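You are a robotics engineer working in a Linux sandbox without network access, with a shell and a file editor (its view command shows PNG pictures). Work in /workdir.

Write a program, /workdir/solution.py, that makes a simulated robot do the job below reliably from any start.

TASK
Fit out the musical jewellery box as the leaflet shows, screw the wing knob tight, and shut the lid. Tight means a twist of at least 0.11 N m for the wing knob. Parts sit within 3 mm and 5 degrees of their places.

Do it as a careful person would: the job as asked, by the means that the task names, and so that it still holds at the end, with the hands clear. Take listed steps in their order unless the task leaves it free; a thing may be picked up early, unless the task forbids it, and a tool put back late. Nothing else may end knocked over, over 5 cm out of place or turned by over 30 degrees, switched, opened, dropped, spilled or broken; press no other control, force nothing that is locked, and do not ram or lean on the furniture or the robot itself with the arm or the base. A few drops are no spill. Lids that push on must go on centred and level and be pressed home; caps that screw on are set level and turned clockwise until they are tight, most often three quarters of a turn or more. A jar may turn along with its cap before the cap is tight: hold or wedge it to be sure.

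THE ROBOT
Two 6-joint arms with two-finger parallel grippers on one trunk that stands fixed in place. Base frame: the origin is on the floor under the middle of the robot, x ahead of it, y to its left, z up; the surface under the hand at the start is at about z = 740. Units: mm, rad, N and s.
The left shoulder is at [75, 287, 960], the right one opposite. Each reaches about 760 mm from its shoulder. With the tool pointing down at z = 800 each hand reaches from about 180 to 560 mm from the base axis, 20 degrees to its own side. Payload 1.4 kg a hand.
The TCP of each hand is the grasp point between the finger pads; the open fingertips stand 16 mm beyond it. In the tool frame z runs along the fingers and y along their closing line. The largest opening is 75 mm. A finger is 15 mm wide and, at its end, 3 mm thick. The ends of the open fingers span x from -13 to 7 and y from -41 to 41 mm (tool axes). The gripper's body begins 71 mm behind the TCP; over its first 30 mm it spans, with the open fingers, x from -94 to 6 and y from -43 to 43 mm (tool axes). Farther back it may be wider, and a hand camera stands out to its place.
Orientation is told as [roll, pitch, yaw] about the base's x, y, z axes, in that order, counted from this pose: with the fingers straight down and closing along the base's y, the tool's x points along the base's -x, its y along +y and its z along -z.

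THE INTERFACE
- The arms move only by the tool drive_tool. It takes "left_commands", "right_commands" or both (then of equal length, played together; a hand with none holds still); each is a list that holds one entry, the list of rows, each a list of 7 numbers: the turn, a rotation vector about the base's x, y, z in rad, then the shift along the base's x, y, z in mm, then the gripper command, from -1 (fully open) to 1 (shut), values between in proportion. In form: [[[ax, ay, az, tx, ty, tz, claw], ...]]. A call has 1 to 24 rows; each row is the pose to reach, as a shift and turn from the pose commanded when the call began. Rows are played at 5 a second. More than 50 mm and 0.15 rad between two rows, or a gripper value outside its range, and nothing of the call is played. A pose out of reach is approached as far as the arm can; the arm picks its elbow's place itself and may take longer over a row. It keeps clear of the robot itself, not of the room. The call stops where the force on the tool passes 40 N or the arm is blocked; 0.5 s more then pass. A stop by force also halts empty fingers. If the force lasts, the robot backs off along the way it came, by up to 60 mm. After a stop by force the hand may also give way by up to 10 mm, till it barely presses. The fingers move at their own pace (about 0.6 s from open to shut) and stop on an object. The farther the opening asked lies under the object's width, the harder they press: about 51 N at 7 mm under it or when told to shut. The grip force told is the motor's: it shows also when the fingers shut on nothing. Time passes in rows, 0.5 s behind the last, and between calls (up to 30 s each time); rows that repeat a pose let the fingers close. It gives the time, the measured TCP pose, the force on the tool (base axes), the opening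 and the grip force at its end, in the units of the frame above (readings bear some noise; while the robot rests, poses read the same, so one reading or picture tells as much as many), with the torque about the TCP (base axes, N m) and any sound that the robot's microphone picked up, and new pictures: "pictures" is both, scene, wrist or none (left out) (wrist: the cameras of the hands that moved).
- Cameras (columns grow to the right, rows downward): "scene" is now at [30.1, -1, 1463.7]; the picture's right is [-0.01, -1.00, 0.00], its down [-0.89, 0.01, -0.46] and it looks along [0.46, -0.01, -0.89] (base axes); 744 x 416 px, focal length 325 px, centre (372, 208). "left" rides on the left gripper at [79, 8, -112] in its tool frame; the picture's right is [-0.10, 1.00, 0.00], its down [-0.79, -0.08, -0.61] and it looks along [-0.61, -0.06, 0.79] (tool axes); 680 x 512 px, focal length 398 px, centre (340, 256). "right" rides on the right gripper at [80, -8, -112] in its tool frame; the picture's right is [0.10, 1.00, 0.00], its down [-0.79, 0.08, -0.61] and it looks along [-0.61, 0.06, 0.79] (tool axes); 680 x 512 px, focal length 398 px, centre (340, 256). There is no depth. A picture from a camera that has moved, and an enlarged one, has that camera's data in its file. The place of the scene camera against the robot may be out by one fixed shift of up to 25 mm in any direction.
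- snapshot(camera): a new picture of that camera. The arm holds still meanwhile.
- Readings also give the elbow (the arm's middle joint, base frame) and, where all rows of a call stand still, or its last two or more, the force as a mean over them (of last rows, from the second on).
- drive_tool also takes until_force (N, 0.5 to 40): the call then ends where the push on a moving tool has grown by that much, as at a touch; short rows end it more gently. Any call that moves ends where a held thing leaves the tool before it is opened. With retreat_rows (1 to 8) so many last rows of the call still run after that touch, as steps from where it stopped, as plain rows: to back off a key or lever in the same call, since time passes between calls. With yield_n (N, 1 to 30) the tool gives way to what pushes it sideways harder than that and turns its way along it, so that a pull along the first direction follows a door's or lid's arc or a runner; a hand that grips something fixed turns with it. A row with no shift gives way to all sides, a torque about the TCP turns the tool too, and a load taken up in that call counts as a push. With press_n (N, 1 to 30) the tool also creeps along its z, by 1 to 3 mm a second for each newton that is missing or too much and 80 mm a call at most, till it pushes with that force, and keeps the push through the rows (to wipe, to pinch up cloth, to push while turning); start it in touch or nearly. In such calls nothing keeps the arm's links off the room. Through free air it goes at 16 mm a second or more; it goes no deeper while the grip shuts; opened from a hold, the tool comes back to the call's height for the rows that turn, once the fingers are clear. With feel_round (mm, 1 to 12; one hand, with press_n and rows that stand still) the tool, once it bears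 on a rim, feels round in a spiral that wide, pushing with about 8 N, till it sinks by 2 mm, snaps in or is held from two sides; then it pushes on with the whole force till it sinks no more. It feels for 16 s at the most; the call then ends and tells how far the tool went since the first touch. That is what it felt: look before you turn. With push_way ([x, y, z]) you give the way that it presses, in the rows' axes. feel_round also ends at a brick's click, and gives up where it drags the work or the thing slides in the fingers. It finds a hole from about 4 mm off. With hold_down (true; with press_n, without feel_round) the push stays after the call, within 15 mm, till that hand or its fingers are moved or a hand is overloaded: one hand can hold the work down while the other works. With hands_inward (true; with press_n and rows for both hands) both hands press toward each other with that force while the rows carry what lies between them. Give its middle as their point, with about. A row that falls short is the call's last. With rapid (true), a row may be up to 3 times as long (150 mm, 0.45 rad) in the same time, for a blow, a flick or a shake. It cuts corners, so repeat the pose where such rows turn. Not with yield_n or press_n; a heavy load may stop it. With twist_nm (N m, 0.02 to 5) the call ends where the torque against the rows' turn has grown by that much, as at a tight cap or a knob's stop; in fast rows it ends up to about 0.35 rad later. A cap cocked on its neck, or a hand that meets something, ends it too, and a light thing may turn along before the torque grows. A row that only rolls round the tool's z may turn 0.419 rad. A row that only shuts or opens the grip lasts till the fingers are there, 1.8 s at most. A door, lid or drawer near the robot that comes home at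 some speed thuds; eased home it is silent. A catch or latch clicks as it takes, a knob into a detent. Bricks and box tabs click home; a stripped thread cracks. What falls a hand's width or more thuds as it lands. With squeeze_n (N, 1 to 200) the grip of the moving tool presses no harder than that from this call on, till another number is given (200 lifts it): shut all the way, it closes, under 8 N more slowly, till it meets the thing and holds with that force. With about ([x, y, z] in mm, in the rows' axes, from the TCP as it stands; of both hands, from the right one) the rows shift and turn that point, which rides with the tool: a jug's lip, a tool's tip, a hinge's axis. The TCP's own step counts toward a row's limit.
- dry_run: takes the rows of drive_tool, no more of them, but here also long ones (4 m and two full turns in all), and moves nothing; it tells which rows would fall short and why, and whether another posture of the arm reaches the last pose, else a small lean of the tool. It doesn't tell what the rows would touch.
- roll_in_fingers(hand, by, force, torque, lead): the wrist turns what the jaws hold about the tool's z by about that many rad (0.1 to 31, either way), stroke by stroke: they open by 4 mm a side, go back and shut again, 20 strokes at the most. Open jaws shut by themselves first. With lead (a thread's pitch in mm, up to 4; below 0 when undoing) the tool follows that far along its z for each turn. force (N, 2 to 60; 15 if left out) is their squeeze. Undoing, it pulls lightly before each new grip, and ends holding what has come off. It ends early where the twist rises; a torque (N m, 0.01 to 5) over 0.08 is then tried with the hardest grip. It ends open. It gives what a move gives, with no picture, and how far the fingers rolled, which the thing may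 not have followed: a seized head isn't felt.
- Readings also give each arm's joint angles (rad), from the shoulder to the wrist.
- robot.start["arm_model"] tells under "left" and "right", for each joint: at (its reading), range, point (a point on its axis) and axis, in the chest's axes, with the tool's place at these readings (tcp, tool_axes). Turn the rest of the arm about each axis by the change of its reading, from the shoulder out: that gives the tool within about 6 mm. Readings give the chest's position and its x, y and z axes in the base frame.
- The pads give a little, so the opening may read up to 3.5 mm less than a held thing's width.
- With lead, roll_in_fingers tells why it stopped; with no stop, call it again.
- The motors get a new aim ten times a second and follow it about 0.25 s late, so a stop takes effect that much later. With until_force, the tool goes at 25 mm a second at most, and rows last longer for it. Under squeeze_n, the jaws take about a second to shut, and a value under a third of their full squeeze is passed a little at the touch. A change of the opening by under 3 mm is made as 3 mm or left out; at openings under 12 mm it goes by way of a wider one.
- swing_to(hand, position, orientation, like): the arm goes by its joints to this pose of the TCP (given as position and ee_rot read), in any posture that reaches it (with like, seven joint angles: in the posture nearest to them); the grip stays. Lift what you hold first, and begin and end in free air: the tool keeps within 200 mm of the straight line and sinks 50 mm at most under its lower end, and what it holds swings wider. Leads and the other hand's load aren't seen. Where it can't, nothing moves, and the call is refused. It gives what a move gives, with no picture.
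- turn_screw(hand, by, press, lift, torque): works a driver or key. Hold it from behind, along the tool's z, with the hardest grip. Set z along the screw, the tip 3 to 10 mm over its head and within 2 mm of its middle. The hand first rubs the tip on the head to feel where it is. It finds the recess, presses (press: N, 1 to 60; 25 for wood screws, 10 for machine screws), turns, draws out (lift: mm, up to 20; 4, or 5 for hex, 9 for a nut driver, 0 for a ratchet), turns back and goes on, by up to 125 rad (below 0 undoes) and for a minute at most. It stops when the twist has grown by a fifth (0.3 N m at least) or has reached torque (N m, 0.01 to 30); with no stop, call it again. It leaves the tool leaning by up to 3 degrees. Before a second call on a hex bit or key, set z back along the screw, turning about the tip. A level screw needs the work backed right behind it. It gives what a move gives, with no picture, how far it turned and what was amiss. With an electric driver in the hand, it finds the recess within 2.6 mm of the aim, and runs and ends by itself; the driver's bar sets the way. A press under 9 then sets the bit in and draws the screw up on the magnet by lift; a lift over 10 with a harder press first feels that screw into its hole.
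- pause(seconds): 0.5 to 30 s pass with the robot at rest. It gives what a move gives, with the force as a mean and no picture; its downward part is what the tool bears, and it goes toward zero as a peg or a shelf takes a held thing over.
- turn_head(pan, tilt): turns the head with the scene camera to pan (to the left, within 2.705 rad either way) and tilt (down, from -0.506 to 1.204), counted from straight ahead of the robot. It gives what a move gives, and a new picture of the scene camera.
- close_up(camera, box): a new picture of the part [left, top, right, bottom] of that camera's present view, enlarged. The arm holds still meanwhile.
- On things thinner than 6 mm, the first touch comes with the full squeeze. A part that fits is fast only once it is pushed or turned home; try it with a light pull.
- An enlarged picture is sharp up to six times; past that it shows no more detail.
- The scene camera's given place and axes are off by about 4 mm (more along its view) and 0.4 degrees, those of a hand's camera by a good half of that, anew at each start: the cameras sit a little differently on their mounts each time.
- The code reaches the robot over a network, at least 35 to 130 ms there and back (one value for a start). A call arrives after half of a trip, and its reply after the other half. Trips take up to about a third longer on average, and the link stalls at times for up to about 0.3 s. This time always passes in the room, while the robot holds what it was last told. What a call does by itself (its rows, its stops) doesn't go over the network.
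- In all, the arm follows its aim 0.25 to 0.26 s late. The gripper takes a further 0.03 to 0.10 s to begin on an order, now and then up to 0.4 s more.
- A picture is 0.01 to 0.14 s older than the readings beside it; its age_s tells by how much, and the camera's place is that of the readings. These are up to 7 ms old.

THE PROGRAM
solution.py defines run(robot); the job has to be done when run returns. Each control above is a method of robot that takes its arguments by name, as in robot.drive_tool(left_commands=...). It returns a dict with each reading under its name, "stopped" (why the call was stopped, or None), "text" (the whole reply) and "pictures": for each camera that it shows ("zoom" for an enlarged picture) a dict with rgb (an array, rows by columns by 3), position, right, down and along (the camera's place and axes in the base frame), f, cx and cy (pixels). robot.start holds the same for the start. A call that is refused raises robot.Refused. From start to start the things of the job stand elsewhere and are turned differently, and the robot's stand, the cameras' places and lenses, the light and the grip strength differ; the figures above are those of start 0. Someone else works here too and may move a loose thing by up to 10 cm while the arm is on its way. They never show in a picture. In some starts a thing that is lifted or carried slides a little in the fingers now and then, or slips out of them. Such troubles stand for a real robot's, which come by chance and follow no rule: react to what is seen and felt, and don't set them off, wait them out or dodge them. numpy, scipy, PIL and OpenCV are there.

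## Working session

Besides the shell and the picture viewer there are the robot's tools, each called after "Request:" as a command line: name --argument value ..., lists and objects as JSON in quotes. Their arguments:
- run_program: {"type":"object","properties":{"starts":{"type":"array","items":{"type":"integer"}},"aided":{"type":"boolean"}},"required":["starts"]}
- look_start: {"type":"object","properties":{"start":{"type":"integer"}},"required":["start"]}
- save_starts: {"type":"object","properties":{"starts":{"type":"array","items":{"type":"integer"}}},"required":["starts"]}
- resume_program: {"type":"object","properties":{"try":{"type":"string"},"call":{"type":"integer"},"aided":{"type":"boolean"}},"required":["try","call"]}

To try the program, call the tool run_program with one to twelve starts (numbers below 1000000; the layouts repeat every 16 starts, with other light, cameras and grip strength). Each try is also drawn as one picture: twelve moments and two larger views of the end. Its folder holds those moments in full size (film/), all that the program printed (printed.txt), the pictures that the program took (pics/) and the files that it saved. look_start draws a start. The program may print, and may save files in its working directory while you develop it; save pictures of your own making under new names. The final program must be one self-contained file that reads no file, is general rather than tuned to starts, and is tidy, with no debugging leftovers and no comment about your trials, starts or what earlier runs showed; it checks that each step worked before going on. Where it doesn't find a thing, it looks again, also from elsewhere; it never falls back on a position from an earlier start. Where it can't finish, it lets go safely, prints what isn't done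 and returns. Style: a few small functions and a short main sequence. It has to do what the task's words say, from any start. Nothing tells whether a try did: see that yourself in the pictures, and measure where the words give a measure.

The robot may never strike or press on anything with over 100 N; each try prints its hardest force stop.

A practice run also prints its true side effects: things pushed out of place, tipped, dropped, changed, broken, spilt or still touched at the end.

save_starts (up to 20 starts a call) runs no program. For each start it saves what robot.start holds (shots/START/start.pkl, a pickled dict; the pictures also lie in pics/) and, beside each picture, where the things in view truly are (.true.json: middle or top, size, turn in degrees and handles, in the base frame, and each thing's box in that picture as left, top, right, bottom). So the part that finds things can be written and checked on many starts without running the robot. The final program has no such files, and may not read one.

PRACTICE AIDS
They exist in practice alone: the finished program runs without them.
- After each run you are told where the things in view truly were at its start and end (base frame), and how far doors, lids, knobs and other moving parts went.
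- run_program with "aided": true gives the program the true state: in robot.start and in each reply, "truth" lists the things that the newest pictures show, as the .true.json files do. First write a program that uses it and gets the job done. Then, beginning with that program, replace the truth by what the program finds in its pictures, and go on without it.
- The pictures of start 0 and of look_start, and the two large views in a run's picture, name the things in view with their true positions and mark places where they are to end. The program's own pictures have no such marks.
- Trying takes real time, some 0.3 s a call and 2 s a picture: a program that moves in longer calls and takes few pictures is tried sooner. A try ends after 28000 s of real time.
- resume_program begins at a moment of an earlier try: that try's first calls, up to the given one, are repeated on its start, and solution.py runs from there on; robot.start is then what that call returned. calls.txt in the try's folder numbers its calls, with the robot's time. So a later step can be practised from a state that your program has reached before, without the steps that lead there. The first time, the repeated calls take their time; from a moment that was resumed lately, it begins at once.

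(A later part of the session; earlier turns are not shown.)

```bash
cd /workdir; wc -l src/*.py dev/link.py; cat src/j_moves.py
```

```text
    72 src/a_geom.py
   102 src/b_shape.py
   188 src/c_fit.py
    77 src/d_models.py
    62 src/e_arm.py
    82 src/e_kit.py
   221 src/f_hand.py
   167 src/g_find.py
    61 src/h_plan.py
   193 src/i_bench.py
   334 src/j_moves.py
    92 src/k_knob.py
   268 src/l_lid.py
   112 src/m_main.py
    75 dev/link.py
  2106 total


# ---------------------------------------------------------------- choosing how to move a thing

@dataclass
class Hold:
    """A way for a hand to hold a thing at a place."""
    cost: float
    hand: Hand
    grasp: np.ndarray  # the tool's pose on the thing
    width: float
    place: np.ndarray = None
    gap: float = 0  # how far the fingers can open there
    rise: float = 0  # how far over the place the thing has to be let go
    askew: np.ndarray = None  # the tool's pose on the thing before that turns in between the closing fingers


def grasps(pinches, leans, shifts):
    """The poses of the tool for these pinches, each with the width between the pads."""
    return [(T @ move(shift, 0, -6 * abs(np.sin(lean))) @ turn('y', lean) @ turn('z', flip) @ move(z=-TIP), width)
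            for (T, width), shift, lean, flip in product(pinches, shifts, np.radians(leans), (0, np.pi))]


def holds(bench, thing, place, choice, spares, margin, drop=0, skew=(0, 0)):
    """The ways to hold the thing at a place, or up to drop over it, with the fingers opened by one of the spares.

    skew turns the tool about the vertical and raises one finger over the other, by these angles."""
    for hand, (grasp, width) in product(bench.hands, choice):
        T = place @ grasp @ move(z=TIP)
        T = raised(nudge(T, np.r_[0, 0, 0, skew[1] * np.cross(T[:3, 1], (0, 0, 1)) + (0, 0, skew[0])]),
                   (width / 2 + 4) * abs(skew[1])) @ move(z=-TIP)
        cost = effort(hand, T) if tilt(T) < 75 * DEG else np.inf
        itself = [] if hand.load else [(thing.kind.shape, place)]
        if cost < np.inf and clearance(raised(place @ grasp, LIFT), width + 3, [(s, raised(M, LIFT)) for s, M in itself]) > 0.5:
            obstacles = bench.obstacles(hand, thing)
            for rise, spare in product(np.arange(drop + 1), spares):
                gap = min(width + spare, 75)
                if (all(clearance(raised(T, rise), opening, obstacles) > margin for opening in (gap, width, (gap + width) / 2))
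                        and clearance(T, gap, itself) > 1 and clearance(raised(T, LIFT), gap, obstacles[:2]) > 3):
                    yield Hold(cost + (rise / 10) ** 2 + 4 / spare + 4 * norm(skew), hand, grasp, width, place, gap, rise,
                               inv(place) @ T)
                    break


def meeting(giver, taker):
    """The cost and the pose of a thing in the air that passes from one hold to the other."""
    if clearance(raised(taker.grasp, 2 * TABLE), taker.width + 16,
                 [(gripper(round(giver.width + 10)), raised(giver.grasp, 2 * TABLE))]) < 3.5:
        return np.inf, None
    left, right = (hold.grasp[:3, 2] for hold in sorted((giver, taker), key=lambda hold: hold.hand.side))
    level = np.eye(4)
    level[:3, :3] = Rotation.align_vectors([(0, 0, -1), (0, 1, 0)], [left + right, right - left])[0].as_matrix()
    poses = [flat(340, 0, yaw, TABLE + 160) @ turn('y', pitch) @ turn('x', lean) @ level
             for yaw, pitch, lean in product((0, -0.4, 0.4), (0, -0.4), (0, -0.3, 0.3))]
    costs = [sum(effort(hold.hand, T @ hold.grasp, (0,)) for hold in (giver, taker)) / 8 for T in poses]
    return min(costs), poses[np.argmin(costs)]


def cheapest(picks, puts):
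    """The cost of the best way from one of the picks to one of the puts, and that way: pick, meeting and put."""
    best = np.inf, None
    for pick, put in sorted(product(picks, puts), key=lambda pair: pair[0].cost + pair[1].cost):
        cost = pick.cost + put.cost
        if pick.hand is put.hand and pick.grasp is put.grasp and cost < best[0]:
            best = cost, (pick, None, put)
        elif pick.hand is not put.hand and cost + 8 < best[0] and -0.85 < pick.grasp[:3, 2] @ put.grasp[:3, 2] < 0.3:
            awkward, T = meeting(pick, put)
            best = min(best, (cost + 8 + awkward, (pick, T, put)), key=lambda item: item[0])
    return best


def seatings(bench, thing, seat, choice, margin):
    """The ways to hold a thing at its seat, from which it can be given its twist."""
    kind, puts = thing.kind, []
    for yaw in np.linspace(0, 2 * np.pi, 12 if kind.twist else 1 + kind.twofold, endpoint=False):
        for put in holds(bench, thing, bench.box.pose @ seat @ turn('z', yaw), choice, (16, 7), margin, kind.drop):
            twisted = [put.hand.solve(put.place @ turn('z', -kind.twist * share) @ put.grasp) for share in (0.5, 1)]
            sight = apply(put.place @ put.grasp, put.hand.mount[:3, 3]) - put.place[:3, 3]
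            if min(map(leeway, twisted)) > 0.04:
                puts.append(replace(put, cost=3 * put.cost + bool(kind.twist) * (norm(sight[:2]) / sight[2]) ** 2))
    return sorted(puts, key=lambda put: put.cost)


def stopovers(bench, thing, choice, puts, limit):
    """The ways to set a thing down on the table, from where it gets to one of the puts at a cost under limit."""
    easy = [put for hand in bench.hands for put in islice((put for put in puts if put.hand is hand), 4)]
    for (x, y), yaw in product(bench.spots(thing, 5), np.radians(range(0, 360, 30))):
        onward = cheapest(holds(bench, thing, flat(x, y, yaw), [(put.grasp, put.width) for put in easy], (20,), 3), easy)[0]
        for stop in holds(bench, thing, flat(x, y, yaw), choice if onward < limit else [], (16,), 2, 4 * bool(bench.holding(thing))):
            yield replace(stop, cost=stop.cost / 2 + onward + 2)


def way_for(bench, thing, seat):
    """The next move that brings the thing to its seat: straight there, or to a handier spot on the table first."""
    kind, hand = thing.kind, bench.holding(thing)
    plain = grasps(kind.pinches, range(-50, 51, 10), [0])
    fine = grasps(kind.pinches, range(-100, 101, 10) if thing.fallen else range(-70, 71, 5), {-kind.play, 0, kind.play})
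    skewed = list(product((-0.25, 0, 0.25, -0.5, 0.5), (0, -0.25, 0.25)))
    for choice, skews, spares in ((plain, [(0, 0)], (20, 13, 8)), (fine, [(0, 0)], (20, 13, 8)), (fine, skewed, (24, 14))):
        picks = [Hold(0, hand, inv(hand.held), hand.width)] if hand else [
            pick for skew in skews for pick in holds(bench, thing, thing.pose, choice, spares, 2.5, skew=skew)]
        taken = list({id(pick.grasp): (pick.grasp, pick.width) for pick in picks}.values())
        puts = seatings(bench, thing, seat, choice + taken * bool(hand), -1 if hand and choice is fine else 0.5) if picks else []
        best = cheapest(picks, puts)
        if puts and kind.stands and best[0] > puts[0].cost + 5 + 2 * bool(hand):
            stops = stopovers(bench, thing, taken + plain * bool(kind.twist or thing.fallen), puts, best[0] - 3)
            best = min(best, cheapest(picks, list(stops)), key=lambda item: item[0])
        note('way', kind.name, best[0], best[1] and [(h.hand.side, h.place is not None and round(tilt(h.place @ h.grasp) / DEG), h.width, h.gap, int(h.rise)) for h in best[1][::2]])
        if best[1]:
            return best[1]
    thing.pose = None
    raise Trouble(f'no hand can move the {kind.name}')


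# ---------------------------------------------------------------- moving things

ROUNDS = [[(0, 0), (a, b), (-a, -b), (-b, a), (b, -a)] for a, b in ((1.1, 0), (1.1, 1.1), (2.3, 0), (2, 2))]  # mm aside


def take(bench, thing, hold):
    """Picks a thing up."""
    hand = hold.hand
    hand.grip(hold.gap)
    bench.reach(hand, thing.pose @ hold.askew)
    for height, seen, reach in ((50, thing.holder or thing, 25), (10, thing, 5)):
        hand.glide(raised(thing.pose @ hold.askew, height))
        bench.sight(hand, seen, reach)
    T = thing.pose @ hold.askew
    hand.glide(T, 5)
    hand.settle(T, 1.2)
    hand.seize(thing, hold)
    thing.holder = None
    hand.glide(raised(hand.pose, 12), 4)
    hand.glide(raised(T, LIFT))
    hand.check_load(hand.look())


def pass_over(bench, pick, meet, put):
    """Passes the load from one hand to the other."""
    giver, taker, thing = pick.hand, put.hand, pick.hand.load
    bench.park(taker)
    bench.go(giver, meet @ inv(giver.held))
    giver.check_load(giver.look())
    pose = giver.pose @ giver.held
    shape = joined((giver.form, move()), (Shape(fingers(giver.gap + 1, FINGER[:3]), 50), inv(giver.held)), step=1.5)
    taker.grip(min(put.width + 16, 75))
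    bench.go(taker, pose @ put.grasp @ move(z=-70))
    for back, reach in ((45, 15), (18, 4)):
        taker.glide(pose @ put.grasp @ move(z=-back), 6)
        view = taker.look()
        view.pose = taker.pose @ taker.mount
        T, support = locate(view, shape, pose, reach * np.array([0.6, 0.6, 0.6, 0.002, 0.002, 0.002]), reach)
        note('pass', support, between(pose, T))
        pose = T
        if support < 0.3:
            raise Trouble(f'the {thing.kind.name} is not to be seen in the {giver.side} hand')
    taker.glide(pose @ put.grasp, 3)
    taker.settle(pose @ put.grasp, 1)
    taker.seize(thing, replace(put, askew=put.grasp))
    giver.load = None
    giver.grip(min(pick.width + 12, 75))
    giver.glide(giver.pose @ move(z=-50), 6)
    bench.park(giver)
    taker.check_load(taker.look())


def let_go(hand, gap):
    """Opens the fingers and draws them up; fingers that are hemmed in give way and come up a little first."""
    hand.slacken()
    hand.load = None
    for _ in range(4):
        hand.grip(gap)
        if hand.gap > gap - 4:
            break
        note('hemmed', hand.gap, gap)
        hand.grip(hand.gap - 5)
        hand.glide(raised(hand.pose, 7), 3)
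    hand.glide(raised(hand.pose, 10), 4)
    hand.rise(40)


def set_down(bench, hold):
    """Sets the load down on the table."""
    hand, thing = hold.hand, hold.hand.load
    bench.reach(hand, hold.place @ inv(hand.held))
    hand.check_load(hand.look())
    T = hold.place @ inv(hand.held)
    hand.glide(raised(T, 10))
    hand.glide(raised(T, -3), 3)
    thing.pose = hold.place
    let_go(hand, hold.gap)


def beside(hand, place, x, y):
    """The place, shifted along and across the view of the hand's camera."""
    across = hand.pose[:2, 1] / norm(hand.pose[:2, 1])
    return move(x * across[1] + y * across[0], y * across[1] - x * across[0]) @ place


def enter(bench, hand, seat, asides):
    """Pecks with the load at its opening, each time a little aside; true once it has gone in."""
    rim = raised(bench.box.pose @ seat, hand.load.kind.entry)
    return any(hand.peck(beside(hand, rim, *aside), 7) < -3.5 for aside in asides)


def thread_on(bench, hand, seat, asides):
    """Finds the stud with the knob and turns that as far as the arm allows; true if it has stayed on."""
    rim = raised(bench.box.pose @ seat, WING_KNOB.entry)
    error, ray = hand.peck(beside(hand, rim, 0, 4), 7), hand.held[:3, 3] - hand.mount[:3, 3]
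    if abs(error) > 5.5:
        return False
    hand.held = hand.grasped = move(*ray * error / -(hand.pose[2, :3] @ ray)) @ hand.held
    if not any(hand.peck(beside(hand, rim, *aside)) < -1.1 for aside in asides):
        return False
    spy(bench, hand, 'in')
    axis = flat(*(hand.pose @ hand.held)[:2, 3], heading(rim), rim[2, 3] - 2.5)
    path = list(takewhile(lambda q: leeway(q) > 0.04, (hand.solve(axis @ turn('z', -angle) @ inv(hand.held))
                                                       for angle in np.radians(range(0, 181, 5)))))
    hand.follow(path, 2.5)
    bench.sight(hand, bench.box, 6)
    off = between(bench.box.pose @ seat, hand.pose @ hand.held)
    note('thread', 5 * len(path) - 5, off, hand.reading('contact_force'))
    spy(bench, hand, 'turned')
    if norm(off[:2]) < 3 and off[2] < 2:
        return True
    hand.follow(path[::-1])
    return False


def push_down(bench, hand, seat, rise):
    """Takes the load, which is in its opening, down to that height over its seat, and pushes lightly if it sticks."""
    for press in (0, 3):
        hand.glide(raised(bench.box.pose @ seat @ inv(hand.held), rise - 1), 3, press)
        note('down', press, between(bench.box.pose @ seat, hand.pose @ hand.held))
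        if (hand.pose @ hand.held - bench.box.pose @ seat)[2, 3] < max(rise + 2.5, hand.load.kind.drop):
            break
    hand.slacken()
    bench.sight(hand, bench.box, 4)
    off = between(bench.box.pose @ seat, hand.pose @ hand.held)
    note('release', off)
    if hand.load.kind.stands and (off[2] > rise + 7 or norm(off[3:]) > 8 * DEG):
        raise Trouble(f'the {hand.load.kind.name} has caught on its way in')


def bring_in(bench, hold):
    """Lowers the load into the box and lets it go there."""
    hand, thing, kind = hold.hand, hold.hand.load, hold.hand.load.kind
    seat, high = inv(bench.box.pose) @ hold.place, max(kind.entry + 24, 46)
    outward = np.sign(round(seat[0, 3] + BAY)) * (kind is RING_ROLL)  # an outer roll goes in free and then hugs its wall

    def tool(height):
        return raised(bench.box.pose @ seat @ inv(hand.held), height)

    bench.reach(hand, tool(0))
    hand.glide(tool(high))
    bench.sight(hand, bench.box, 15)
    hand.glide(tool(high - 8), 5)
    for asides in ROUNDS:
        hand.glide(tool(kind.entry + 11), 5)
        bench.sight(hand, bench.box, 4)
        if (thread_on if kind.twist else enter)(bench, hand, move(-2.5 * outward) @ seat, asides):
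            break
    else:
        raise Trouble(f'the {kind.name} does not go in')
    if kind.twist:
        seat = flat(*seat[:2, 3], heading(inv(bench.box.pose) @ hand.pose @ hand.held), seat[2, 3])
    thing.slot, thing.lookout = seat, (hand, raised(seat @ inv(hand.held), 50))
    thing.holder = None if kind.stands else bench.box
    if not kind.twist:
        push_down(bench, hand, move(2 * outward) @ seat, hold.rise)
    thing.holder, thing.pose = bench.box, bench.box.pose @ seat
    let_go(hand, hold.gap)


def press_home(bench, thing, found):
    """Presses a part that sits askew down at its highest spot, and strokes it toward its seat."""
    hand, lookout = thing.lookout
    corners = thing.kind.shape.corners
    spots = [(*corners[:, :2].max(0) * 0.6 * signs, corners[:, 2].max()) for signs in product(BOTH, BOTH)]
    spot = max(spots, key=lambda spot: apply(found, spot)[2])
    top, home = apply(found, spot), apply(thing.pose, spot)
    T = bench.box.pose @ lookout
    T = move(*top - apply(T, (0, 0, TIP))) @ raised(T, 6 * np.sin(tilt(T)))
    stroke = np.r_[(thing.pose - found)[:2, 3] * 1.5, home[2] - top[2]]
    hand.grip(0, SOFT)
    hand.glide(raised(T, 12))
    hand.glide(raised(T, -3), 3)
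    hand.glide(raised(hand.pose, -1), 3, 4)
    hand.glide(move(*stroke) @ T, 1.5, 4)
    note('pressed', top - home, apply(hand.pose, (0, 0, TIP)) - home)
    hand.slacken()
    hand.glide(raised(hand.pose, 15), 4)
    hand.rise(25)
    hand.grip(60)


def secure(bench, thing):
    """Sees whether a part sits well in the box and presses it home if not; false if it has to be fetched anew."""
    (hand, lookout), corners = thing.lookout, thing.kind.shape.corners
    for count in range(4):
        if norm(between(hand.pose, bench.box.pose @ lookout)[:3]) > 25:
            bench.park(bench.other(hand))
            bench.go(hand, bench.box.pose @ lookout)
        found, support = bench.inspect(hand, thing)
        proud = (apply(found, corners) - apply(thing.pose, corners))[:, 2].max()
        note('proud', proud)
        tell(bench, thing)
        if support > 0.35 and proud < thing.kind.proud * (1 + 0.25 * count):
            return True
        if support < 0.35 or count == 3 or thing.kind is WORKS:
            break
        press_home(bench, thing, found)
    thing.holder, thing.pose, thing.fallen = None, found if support > 0.35 else None, True
    return False


def fit(bench, kind, seat):
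    """Brings a thing of this kind to its seat in the box."""
    for _ in range(14):
        thing = bench.seated(kind, seat) or bench.fetchable(kind)
        if thing.holder is bench.box:
            if secure(bench, thing):
                return thing
            continue
        pick, meet, put = way_for(bench, thing, seat)
        if not pick.hand.load:
            take(bench, thing, pick)
        elif meet is not None:
            pass_over(bench, pick, meet, put)
        elif put.place[2, 3] < TABLE + 2:
            set_down(bench, put)
        else:
            bring_in(bench, put)
    raise Trouble(f'the {kind.name} does not get to its seat')
```

```bash
cd /workdir; cat src/h_plan.py src/e_kit.py
```

```text
# ---------------------------------------------------------------- planning

LIFT = 70.0  # how high things are raised to be carried


def tilt(T):
    """The angle between the tool and straight down."""
    return np.arccos(np.clip(-T[2, 2], -1, 1))


def bearing(hand, T):
    """The direction in which T lies from the hand's shoulder."""
    return np.arctan2(T[1, 3] + 300 * SIDE[hand.side], T[0, 3] - 60)


def clearance(T, gap, obstacles):
    """About how near the gripper at T comes to the obstacles, up to 12 mm; none if it meets the table."""
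    hand = gripper(round(gap))
    least = 12 if apply(T, hand.corners)[:, 2].min() > TABLE + 0.5 else 0
    for shape, pose in obstacles:
        M = inv(pose) @ T
        if np.hypot(*apply(M, hand.corners)[:, :2].T).min() < shape.radius + 70:
            least = min(least, shape.distance(apply(M, hand.points)), hand.distance(apply(inv(M), shape.points)))
    return least


def effort(hand, T, heights=(0, LIFT)):
    """How awkward it is for the hand to work at these heights over T; infinite where it can't."""
    room = min(leeway(hand.solve(raised(T, height))) for height in heights)
    return (0.1 / room) ** 2 + (tilt(T) / 0.6) ** 2 if room > (0.015 if hand.load else 0.05) else np.inf


def skeleton(hand, poses):
    """Balls along the arm, the camera and the fingers, as rows of place and radius, with the tool at these poses."""
    chains = np.array([np.c_[[*(frame[:3, 3] for frame in links(hand.side, hand.solve(T))[:3]),
                              *apply(T, [(80, 0, -115), (-44, 0, -100), (0, 0, 0)])], (55, 55, 55, 50, 50, 25)] for T in poses])
    return np.linspace(chains[:, :-1], chains[:, 1:], 5)[1:].reshape(-1, 4)


def route(hand, T, obstacles):
    """A path of joint angles to T that keeps up and, by bowing in, clear of the obstacles."""
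    corners = gripper(round(hand.gap)).corners
    if hand.load:
        corners = np.vstack([corners, apply(hand.held, hand.load.kind.shape.corners)])
    start, goal = hand.q, hand.solve(T)
    floor = min(TABLE + LIFT + 10, *(apply(M, corners)[:, 2].min() for M in (hand.pose, T)))
    n = int(max(np.abs(goal - start) / (0.075, 0.07, 0.07, 0.1, 0.1, 0.11))) + 3
    shares = [0.6 * t + 0.4 * t * t * (3 - 2 * t) for t in np.arange(1, n + 1) / n]
    for inward, upward in ((0, 0), (0, 40), (50, 0), (-50, 40), (110, 20), (-100, 90), (170, 60)):
        path = []
        for share in shares:
            q, bow = start + (goal - start) * share, np.sin(np.pi * share)
            M = hand.place(q)
            M = move(*apply(turn('z', SIDE[hand.side] * q[0]), (-inward * bow, 0, upward * bow))) @ M
            path.append(np.clip(hand.solve(raised(M, max(0, floor - apply(M, corners)[:, 2].min()))), LOW, HIGH))
        if all(clearance(hand.place(q), hand.gap, obstacles) > min(10, 40 * (1 - share), 40 * share) - 1
               for q, share in zip(path, shares)):
            return path
    raise Trouble(f'there is no free way for the {hand.side} hand')


# ---------------------------------------------------------------- the job

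def pinch(x, y, z, across, width, approach=move()):
    """Fingertips that come down to a point of a thing and close across its x or y on that width."""
    return move(x, y, z) @ approach @ turn('z', np.pi / 2 * (across == 'x')) @ DOWN, width


@dataclass(frozen=True, eq=False)
class Kind:
    """How a sort of thing looks and how it is handled."""
    name: str
    shape: Shape
    colour: str = ''
    patch: float = 0  # the width of its patch of that colour
    share: float = 0  # of its silhouette that has the colour, at least
    merit: float = 0.47  # of a fit that is believed, at least
    pinches: tuple = ()
    squeeze: float = 50
    play: float = 0  # how far a pinch may be shifted along the pads
    entry: float = 25.5  # the height over its seat at which it has to be in line
    drop: float = 0  # the greatest height over its seat at which it may be let go
    proud: float = 4.5  # how far a corner may seem to stand up when it sits well
    twist: float = 0  # the turn that makes it fast on its seat
    twofold: bool = False  # whether it looks the same after half a turn
    rests: tuple = (move(),)  # the ways in which it lies at the start
    stands: bool = True  # whether it can be set down upright on the table


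@dataclass(eq=False)
class Thing:
    kind: Kind
    pose: np.ndarray = None  # None while it isn't known
    holder: 'Thing' = None  # the rack or the box that it is in
    slot: np.ndarray = None  # its pose on the holder
    lookout: tuple = None  # a hand, and its pose on the box, for a look at the thing in there
    fallen: bool = False
    glimpses: tuple = ()  # places where it may be, while it isn't known


SOFT = 5  # the squeeze for things that give
JEWEL_BOX = Kind('box', OPEN_BOX, 'walnut', 200, 0.3, 0.42)
LEAFLET_KIND = Kind('leaflet', LEAFLET)
DIVIDER_RACK = Kind('rack', RACK, 'wood', 110, 0.35)
PARTS_REST = Kind('rest', REST, 'wood', 60, 0.2, twofold=True)
LONG = Kind('long divider', LONG_DIVIDER, 'wood', 40, 0.4, 0.55, (pinch(0, 0, 12, 'y', 5.1),), play=14,
            twofold=True, stands=False)
SHORT = Kind('short divider', SHORT_DIVIDER, 'wood', 40, 0.4, 0.55, tuple(pinch(27 * s, 0, 12, 'y', 5.1) for s in BOTH),
             play=12, twofold=True, stands=False)
WORKS = Kind('movement', MOVEMENT, 'brass', 35, 0.12, 0.47, (pinch(0, 8, 14, 'x', 26),), entry=11)
PLATE = Kind('cover', COVER, 'brass', 50, 0.4, 0.55, (pinch(0, 0, 1, 'x', 62),), 25, 8, entry=12, drop=6, proud=2.8,
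             rests=(move(z=14), move()))
WING_KNOB = Kind('wing knob', KNOB, 'steel', 25, 0.1, 0.43,
                 (pinch(0, 0, 15.5, 'y', 4), pinch(0, -5, 3, 'x', 12, turn('x', -108 * DEG))), 30, entry=2.1,
                 twist=80 * DEG, twofold=True, rests=(move(z=9.9) @ turn('x', 108 * DEG), move()))
RING_ROLL = Kind('ring roll', ROLL, 'burgundy', 30, 0.4, 0.56, (pinch(0, 0, 19, 'y', 53), pinch(0, 0, 12, 'x', 20.7)),
                 SOFT, drop=17, twofold=True)
CUSHION = Kind('pillow', PILLOW, 'cream', 50, 0.25, 0.6, (pinch(0, 0, 19, 'y', 49), pinch(0, 0, 19, 'x', 62)),
               SOFT, 18, drop=16, twofold=True)
EARRING_PAD = Kind('earring pad', PAD, 'black', 55, 0.5, 0.5, (pinch(0, 0, 19, 'y', 51.8), pinch(0, 0, 19, 'x', 62)),
                   SOFT, 18, drop=16, twofold=True)

FLOOR, BAY = 6.2, 69.8  # the height of the box's floor, and how far out the middles of its end bays lie
SEATS = [(LONG, move(z=FLOOR)), *((SHORT, flat(35 * s, 0, np.pi / 2, FLOOR)) for s in BOTH), (WORKS, move(0, 29.5, FLOOR)),
         (PLATE, move(0, 29.5, 29.2)), (WING_KNOB, move(0, 37.5, 39.1)),
         *((RING_ROLL, move(x - BAY, -29.7, FLOOR)) for x in (-21.3, 21.3, 0)), (EARRING_PAD, move(BAY, -29.7, FLOOR)),
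         *((CUSHION, move(BAY * s, 29.7, FLOOR)) for s in (-1, 1))]


def laden(thing, things):
    """The shape of a thing together with the dividers that are in it."""
    riders = [(t.kind.shape, t.slot) for t in things if t.holder is thing and t.kind in (LONG, SHORT)]
    return joined((thing.kind.shape, move()), *riders) if riders else thing.kind.shape


def kit():
    """The things on the table, the box first."""
    rack = Thing(DIVIDER_RACK)
    return [Thing(JEWEL_BOX), Thing(LEAFLET_KIND), rack,
            *(Thing(kind, holder=rack, slot=move(0, y, 8.05)) for kind, y in ((LONG, 45), (SHORT, 0), (SHORT, -45))),
            *map(Thing, (PARTS_REST, PLATE, WORKS, CUSHION, CUSHION, EARRING_PAD, *[RING_ROLL] * 3, WING_KNOB))]
```

```bash
cd /workdir; cat src/f_hand.py src/i_bench.py
```

```text
class Trouble(Exception):
    """A step went wrong, and things may no longer be where they were."""


class Link:
    """The robot, with its latest readings."""

    def __init__(self, robot):
        self.robot, self.state = robot, robot.start

    def call(self, name, **arguments):
        try:
            reply = getattr(self.robot, name)(**arguments)
        except self.robot.Refused as refusal:
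            raise Trouble(f'{name} was refused: {refusal}')
        if 'left_position' in reply:
            self.state = reply
        return reply


class Hand:
    """One arm with its camera.

    The joints stick and give, so they are aimed past their goals. The tool lies off its readings; what
    the camera shows of that is kept as an offset of the wrist's joints and a shift."""

    def __init__(self, link, side):
        self.link, self.side = link, side
        self.aim, self.in_step, self.claw, self.learnt = self.read, True, -1.0, False
        self.offset, self.shift, self.jolt = np.zeros(6), np.zeros(3), np.array([JOLT, JOLT])
        self.mount = inv(self.read) @ View(link.state['pictures'][side]).pose
        self.load = self.held = None  # the thing in the fingers and its pose in the tool frame
        self.grasped, self.width = None, 0.0  # that pose as it was meant, and the width that is pinched

    def reading(self, name):
        return self.link.state[f'{self.side}_{name}']

    @property
    def read(self):
        T = move(*self.reading('position'))
        T[:3, :3] = Rotation.from_euler('xyz', self.reading('ee_rot')).as_matrix()
        return T @ DOWN

    @property
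    def q(self):
        return joints(self.side, self.read)

    @property
    def gap(self):
        return self.reading('finger_gap')

    @property
    def pose(self):
        return self.place(self.q)

    @property
    def form(self):
        """The shape of the load, which may be squashed between the fingers."""
        kind = self.load.kind
        return squashed(kind.shape, abs(self.held[1, :3]).argmax(), round(self.gap / self.width, 2) if kind.squeeze == SOFT else 1)

    def place(self, q):
        return move(*self.shift) @ forward(self.side, q + self.offset)

    def solve(self, T):
        return joints(self.side, move(*-self.shift) @ T) - self.offset

    def correct(self, T):
        """Takes note that the tool truly is at T."""
        q = self.q
        self.offset[3:] = np.array(wrist_angles(self.side, SIDE[self.side] * q[0], T)) - q[3:] - (q[1] + q[2], 0, 0)
        self.shift += T[:3, 3] - self.pose[:3, 3]

    def resync(self):
        """After a move that was cut short, agrees with the robot again on the commanded pose; needs free air."""
        if not self.in_step:
            self.aim = self.read
            self.link.call('swing_to', hand=self.side, position=self.reading('position'), orientation=self.reading('ee_rot'))
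            self.in_step = True

    def drive(self, poses, **options):
        """One call that takes the tool through these commanded poses."""
        rows = [[*np.roll(between(self.aim, T), 3).tolist(), self.claw] for T in poses]
        reply = self.link.call('drive_tool', **{f'{self.side}_commands': [rows]}, **options)
        fault = reply['stopped'] or next((reply[key] for key in reply if 'out of reach' in key), None)
        self.aim, self.in_step = (self.read, False) if fault else (poses[-1], self.in_step)
        if fault and (self.load or 'left the tool' not in str(fault)):
            raise Trouble(f'a move was cut short: {fault}')

    def play(self, aims):
        """Takes the arm through these aims for its joints."""
        poses = [forward(self.side, np.clip(q, LOW + 0.005, HIGH - 0.005)) for q in aims]
        while poses:
            rows = [self.aim]
            while poses and len(rows) < 25:
                d = between(rows[-1], poses[0])
                n = int(max(norm(d[:3]) / 48, norm(d[3:]) / 0.145)) + 1
                rows.append(nudge(rows[-1], d / n) if n > 1 else poses.pop(0))
            self.drive(rows[1:])

    def follow(self, path, press=0.0):
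        """Follows a path of joint angles, aiming ahead by what friction holds back, and to press down with so many N."""
        path = np.array(path)
        if (path < LOW - 0.04).any() or (path > HIGH + 0.04).any():
            raise Trouble(f'the {self.side} hand does not reach there')
        ahead = path[np.minimum(np.arange(len(path)) + 2, len(path) - 1)] - np.vstack([self.q, path[:-1]])
        aims = path + 0.85 * SLACK * np.clip(ahead / 0.002, -1, 1) + [strain(self.side, q, (0, 0, -press)) for q in path]
        self.play([*aims, aims[-1]])

    def glide(self, T, step=10.0, press=0.0):
        """Goes to T along a straight line, at most step mm a row."""
        start = self.pose
        d = between(start, T)
        n = int(max(norm(d[:3]) / step, norm(d[3:]) / (0.005 * step))) + 1
        self.follow([self.solve(nudge(start, d * (k + 1) / n)) for k in range(n)], press)

    def tap(self, error, point):
        """Moves a point of the tool by a few mm with one jerk, too short for a sticking joint to slip far."""
        q, weights = self.q, np.array([1, 1, 0.7, 45, 45, 80])
        effects = levers(self.side, q, point) * weights
        wanted = np.linalg.solve(effects @ effects.T + np.diag([10, 10, 90, 10, 10, 10]) ** 2, effects @ (error * weights))
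        wanted *= min(1, 0.014 / (abs(wanted).max() + 1e-9))
        way = np.sign(wanted) * (abs(wanted) * np.linalg.norm(effects, axis=1) > 0.25)
        side = (way < 0).astype(int), np.arange(6)
        jerk = way * (self.jolt[side] + abs(wanted) / YIELD)
        while norm(between(self.aim, forward(self.side, q + jerk))[:3]) > 47.5 and jerk[1:3].any():
            jerk[1 + (abs(jerk[2]) > 0)] = 0
        self.play([q + jerk, q])
        self.jolt[side] += 0.55 * abs(np.sign(jerk)) * way * (q + wanted - self.q) / np.maximum(YIELD, 0.3)
        self.jolt = np.clip(self.jolt, JOLT - 0.016, JOLT + 0.014)

    def settle(self, T, within, point=move(z=TIP), over=(0, 0)):
        """Taps a point of the tool to within so many mm of its place at T, or of the shoulder's arc at these heights over it."""
        for count in range(12):
            error, arc = between(self.pose @ point, T @ point), levers(self.side, self.q, point)[1]
            error += arc / arc[2] * np.clip(-error[2], *over)
            if norm(error * (1, 1, 0.4, 15, 15, 60)) < within * (1 + 0.04 * count):
                break
            self.tap(error, point)

    def dip(self, depth, point):
        """Lowers the tool by the shoulder alone; the other joints stick, so that it keeps to a known arc."""
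        q = self.q
        swing = np.eye(6)[1] * (np.sign(depth) * SLACK[1] - depth / levers(self.side, q, point)[1, 2])
        self.play([q + share * swing for share in (0.4, 0.55, 0.7, 0.85, 1, 1)])

    def peck(self, place, over=5):
        """Lowers the load lightly through a place from over it; gives the height over there at which it comes to rest."""
        def height():
            return (self.pose @ self.held - place)[2, 3]

        if height() < over - 1:
            self.dip(height() - over - 3, self.held)
        self.settle(place @ inv(self.held), 0.45, self.held, (over - 1, over + 6))
        before = between(place, self.pose @ self.held)
        self.dip(height() + 11, self.held)
        note('peck', before, between(place, self.pose @ self.held), self.reading('contact_force')[2])
        return height()

    def rise(self, height, back=0):
        """Draws the tool back and up, and in or out as far as the arm needs for that."""
        ways = [move(*apply(turn('z', SIDE[self.side] * self.q[0]), (-inward, 0, share * height))) @ self.pose @ move(z=-share * back)
                for share in (1, 0.6, 0.3, 0) for inward in (0, 15, -15, 35, -35, 70)]
        self.glide(max(ways, key=lambda M: min(leeway(self.solve(M)), 0)), 8)

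    def grip(self, gap, squeeze=200):
        """Sets the fingers and waits till they have come to rest."""
        self.claw = float(np.clip(1 - gap / 37.5, -1, 1))
        for _ in range(7):
            before = self.gap
            self.drive([self.aim], squeeze_n=squeeze)
            if abs(self.gap - gap) < 1.5 or abs(self.gap - before) < 0.4 and self.reading('finger_force') > 0.3 * min(squeeze, 20):
                break

    def slacken(self):
        """Takes the strain off the joints."""
        self.play([self.q])

    def look(self):
        """A view from the camera, posed in the tool frame, with the fingers masked."""
        view = View(self.link.call('snapshot', camera=self.side)['pictures'][self.side])
        view.pose = self.mount
        view.mask = ~ndimage.maximum_filter(view.silhouette(Shape(fingers(self.gap + 3.5) + [RAIL], 50), np.eye(4)), 9)
        return view

    def seize(self, thing, hold):
        self.slacken()
        self.grip(0, thing.kind.squeeze)
        note('seize', self.gap, hold.width)
        if not hold.width * (0.6 if thing.kind.squeeze == SOFT else 0.92) - 2.5 < self.gap < hold.width + 4:
            thing.pose = None
            raise Trouble(f'the fingers missed the {thing.kind.name}')
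        self.load, self.held, self.grasped, self.width = thing, inv(hold.askew), inv(hold.grasp), hold.width

    def check_load(self, view):
        """Sees how the load sits in the fingers; bare steel may not show against the table."""
        T, support = locate(view, self.form, self.grasped, (2, 0.5, 1.5, 0.012, 0.04, 0.02, 0.6), 6,
                            [np.zeros(6), between(self.grasped, self.held)])
        if support < 0.5:
            slid, better = locate(view, self.form, self.held, (6, 0.5, 5, 0.02, 0.15, 0.03, 0.6), 12,
                                  [(0, 0, 0, 0, angle, 0) for angle in (0, -0.2, 0.2)])
            note('slid', support, better, between(self.grasped, slid))
            if better > max(support + 0.12, 0.35):
                self.grasped, T, support = slid, slid, better
        note('held', support, between(self.grasped, T))
        if support > 0.25:
            self.held = T
        elif self.load.kind.colour != 'steel' or self.gap < 0.5 * self.width:
            raise Trouble(f'the {self.load.kind.name} has slipped')

    def calibrate(self, views):
        """Finds how the camera sits on its mount from views of the open fingers."""
        shape, spread = Shape(fingers(75, FINGER[:3]), 1.5, 170), (3, 3, 3, 0.01, 0.01, 0.01)
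        for view in views:
            view.pose, view.mask = self.mount, np.ones_like(view.mask)
            view.blockers = [(Shape([block(-70, 20, -70, 70, -60, -46)], 50), np.eye(4), 0)]
        guesses = [np.eye(4)] + [T for view in views for T in slide_onto(view, shape, np.eye(4), 6, grain=0.6, keep=2)]
        fits = [refine(views, shape, T, spread, (8, 6, 4, 3, 2, 2), np.eye(4)) for T in guesses]
        self.mount = inv(max(fits, key=lambda fit: fit[1])[0]) @ self.mount


class Bench:
    """The robot at the table, with what it knows of the things there."""

    def __init__(self, robot):
        self.link, self.things = Link(robot), kit()
        self.hands = [Hand(self.link, side) for side in SIDE]
        self.box, self.ground = self.things[0], np.zeros((0, 2))
        self.rise = None  # how much higher the head is than it is told to be
        self.home = None  # where the box stood, once it has been drawn away from there

    def other(self, hand):
        return self.hands[hand is self.hands[0]]

    def holding(self, thing):
        return next((hand for hand in self.hands if hand.load is thing), None)

    def contents(self):
        return [thing for thing in self.things if thing.holder is self.box]

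    def seated(self, kind, seat):
        return next((t for t in self.contents() if t.kind is kind and norm((t.slot - seat)[:2, 3]) < 5), None)

    def standing(self, *without):
        """The things that stand somewhere known, but for these."""
        return [thing for thing in self.things if thing.pose is not None and thing not in without and not self.holding(thing)]

    def missing(self):
        return [thing for thing in self.things if thing.pose is None and not self.holding(thing)]

    def obstacles(self, hand, *without):
        return [(STAND, move(*hand.shift))] + [(thing.kind.shape, thing.pose) for thing in self.standing(*without)]

    def spots(self, thing, count):
        """Some points of the table, well apart, where there is room for the thing."""
        others, chosen = self.standing(thing), []
        taken = np.vstack([apply(t.pose, t.kind.shape.points[::3])[:, :2] for t in others])
        free = [p for p in self.ground if np.linalg.norm(taken - p, axis=1).min() > thing.kind.shape.radius + 14
                and not any((abs(apply(inv(self.box.pose), (*p, TABLE))[:2] - (0, y)) < (112, 67)).all() for y in (0, 135))]
        for p in sorted(free, key=lambda p: norm((p[0] - 340, (abs(p[1]) - 170) / 2))):
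            if len(chosen) < count and all(norm(p - q) > 90 for q in chosen):
                chosen.append(p)
        return chosen

    def place(self, thing, pose):
        """Takes note of where a thing is, and with it what is in it."""
        thing.pose = pose
        for part in self.things:
            if part.holder is thing:
                part.pose = None if pose is None else pose @ part.slot

    def go(self, hand, T):
        other = self.other(hand)
        hand.resync()
        hand.follow(route(hand, T, self.obstacles(hand) + [(gripper(round(other.gap)), other.pose), (LENS, other.pose)]))

    def park(self, *hands):
        for hand in hands:
            s = SIDE[hand.side]
            T = flat(180, -520 * s, -0.9 * s, 980) @ turn('y', -0.45) @ DOWN
            if norm(between(hand.pose, T)[:3]) > 50:
                self.go(hand, T)

    def reach(self, hand, T):
        """Brings the hand over T, with the other one out of its way."""
        self.park(self.other(hand))
        self.go(hand, raised(T, LIFT))
        hand.jolt = (hand.jolt + JOLT) / 2

    def survey(self):
        """Finds the things anew from the head, and then the hands' errors."""
        self.park(*self.hands)
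        views = scene_views(self.link)
        if self.rise is None:
            plan = scene_plan(views, 0)
            boxes = sightings(plan, hues(plan)['walnut'], JEWEL_BOX, OPEN_BOX, JEWEL_BOX.rests, 20)
            if not boxes:
                raise Trouble('the box is not to be seen')
            self.rise = TABLE - boxes[0][1][2, 3]
        for thing in self.standing():
            if thing.kind is not LEAFLET_KIND:
                thing.pose, thing.glimpses = None, (thing.pose,)
        plan = scene_plan(views, self.rise)
        known = find(plan, [thing for thing in self.things if not self.holding(thing)])
        note('survey', [t.kind.name for t in self.things if t.pose is None])
        if self.box.pose is None:
            raise Trouble('the box is not to be seen')
        self.ground = known_ground(plan, known, self.standing())
        for hand in self.hands:
            if not hand.load:
                self.learn(hand)

    def learn(self, hand):
        """Finds, over the box, how the camera sits and how far the hand lies off its readings."""
        box = self.box.pose
        self.park(self.other(hand))
        hand.grip(75)
        self.go(hand, flat(*box[:2, 3], bearing(hand, box), 900) @ move(-70) @ turn('y', -0.2) @ DOWN)
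        if not hand.learnt:
            hand.calibrate([View(self.link.robot.start['pictures'][hand.side]), hand.look()])
        view = hand.look()
        view.pose = hand.pose @ hand.mount
        T, support = locate(view, laden(self.box, self.things), box, (20, 20, 20, 0.06, 0.06, 0.06), 40,
                            [(0, 0, z, 0, 0, yaw) for z in (-12, 12) for yaw in (-0.07, 0, 0.07)])
        note('learn', hand.side, support, between(box, T))
        if support < 0.5:
            self.place(self.box, None)
            raise Trouble('the box is not where it was')
        hand.correct(box @ inv(T) @ hand.pose)
        hand.learnt = True

    def scan(self, hand, T):
        """Looks for the missing things on the table under a hand that stands over T."""
        self.reach(hand, T)
        view = hand.look()
        view.pose = hand.pose @ hand.mount
        plan = plan_of([view])
        rows, columns = np.indices(plan.mask.shape)
        plan.mask &= np.hypot(columns - plan.centre[0], rows - plan.centre[1]) < 1.9 * plan.f
        find(plan, [thing for thing in self.things if not self.holding(thing)])
        note('scan', hand.side, T[:2, 3].round(), [t.kind.name for t in self.things if t.pose is None])

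    def peer(self, spot, hands):
        """Looks closely at a spot of the table, if one of the hands gets there."""
        ways = [(hand, flat(*spot[:2, 3], bearing(hand, spot)) @ move(-back) @ turn('y', -lean) @ DOWN)
                for hand in hands for back, lean in ((0, 0), (30, 0.4), (70, 0.8))]
        hand, T = min(ways, key=lambda way: effort(*way, [LIFT]))
        if effort(hand, T, [LIFT]) < np.inf and clearance(raised(T, LIFT), 75, self.obstacles(hand)) > 5:
            self.scan(hand, T)

    def search(self, kind):
        """Looks round with the hands' cameras, and closely where anything is glimpsed, till a thing of this kind is found."""
        hands = [hand for hand in self.hands if not hand.load]
        sought = next(thing.holder or thing for thing in self.things if thing.kind is kind and thing.holder is not self.box)
        for (x, yaw), hand in product(((250, 1), (250, -1), (430, 1), (430, -1), (450, 0)), hands):
            for spot in sought.glimpses[:4]:
                if not self.loose(kind):
                    self.peer(spot, hands)
            sought.glimpses, s = (), SIDE[hand.side]
            if not self.loose(kind):
                self.scan(hand, flat(x, -(300 - 40 * yaw) * s, 1.3 * yaw * s, TABLE + 100) @ DOWN)

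    def loose(self, kind):
        """The things of this kind that are known to stand or be held outside the box."""
        return [thing for thing in self.things
                if thing.kind is kind and thing.holder is not self.box and (thing.pose is not None or self.holding(thing))]

    def fetchable(self, kind):
        """The handiest loose thing of this kind; where none is known, looks for one."""
        if not self.loose(kind):
            self.survey()
            self.search(kind)
        if not self.loose(kind):
            raise Trouble(f'no {kind.name} is to be seen')
        return min(self.loose(kind), key=lambda thing: 0 if self.holding(thing) else norm((thing.pose - self.box.pose)[:2, 3]))

    def sight(self, hand, thing, reach):
        """Looks at a thing that stands level; mends its place, the hand's height and tilt, and the pose of the load."""
        view = hand.look()
        near = [t for t in self.standing() if t.kind.colour and norm((t.pose - thing.pose)[:2, 3]) < 130]
        if hand.load:
            view.blockers = [(t.kind.shape, inv(hand.pose) @ t.pose, -1) for t in near]
            hand.check_load(view)
            view.blockers = [(hand.form, hand.pose @ hand.held, 2)]
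        view.pose = hand.pose @ hand.mount
        view.blockers += [(t.kind.shape, t.pose, 1.5) for t in near
                          if t is not thing and not (t.holder is thing and t.kind in (LONG, SHORT))]
        T, support = thing.pose, 0
        for doubt in (reach, reach + 15):
            if support < 0.55:
                spread = np.array([0, 0, 0.5, 0.003, 0.003, 0]) + doubt * np.array([1, 1, 0.15, 0.0005, 0.0005, 0.005])
                T, support = max((T, support), locate(view, laden(thing, self.things), thing.pose, spread, doubt),
                                 key=lambda fit: fit[1])
        note('sight', thing.kind.name, support, between(thing.pose, T))
        if support < (0.45 if thing is self.box else 0.35):
            self.place(thing, None)
            raise Trouble(f'the {thing.kind.name} is not where it was')
        self.place(thing, nudge(thing.pose, between(thing.pose, T) * (1, 1, 0, 0, 0, 1)))
        hand.correct(thing.pose @ inv(T) @ hand.pose)
        return view

    def inspect(self, hand, part, reach=4):
        """The pose in which the hand's camera sees a part in the box, and how well that is borne out."""
        view = self.sight(hand, self.box, 6)
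        view.pose = hand.pose @ hand.mount
        view.blockers = [(BOX, self.box.pose, -1)] + [(t.kind.shape, t.pose, 0.5) for t in self.standing(part)
                                                      if t.holder is self.box]
        variants = [(0, 0, 0, 0, 0, yaw) for yaw in np.radians(range(-90, 90, 18))] if part.kind.twist else [
            (0, 0, z, 0, 0, 0) for z in (0, 8, 16)]
        T, support = locate(view, part.kind.shape, part.pose, (1.5, 1.5, 3, 0.03, 0.03, 0.05 + part.kind.twist, 0.6), reach, variants)
        note('inspect', part.kind.name, support, between(part.pose, T))
        return T, support
```

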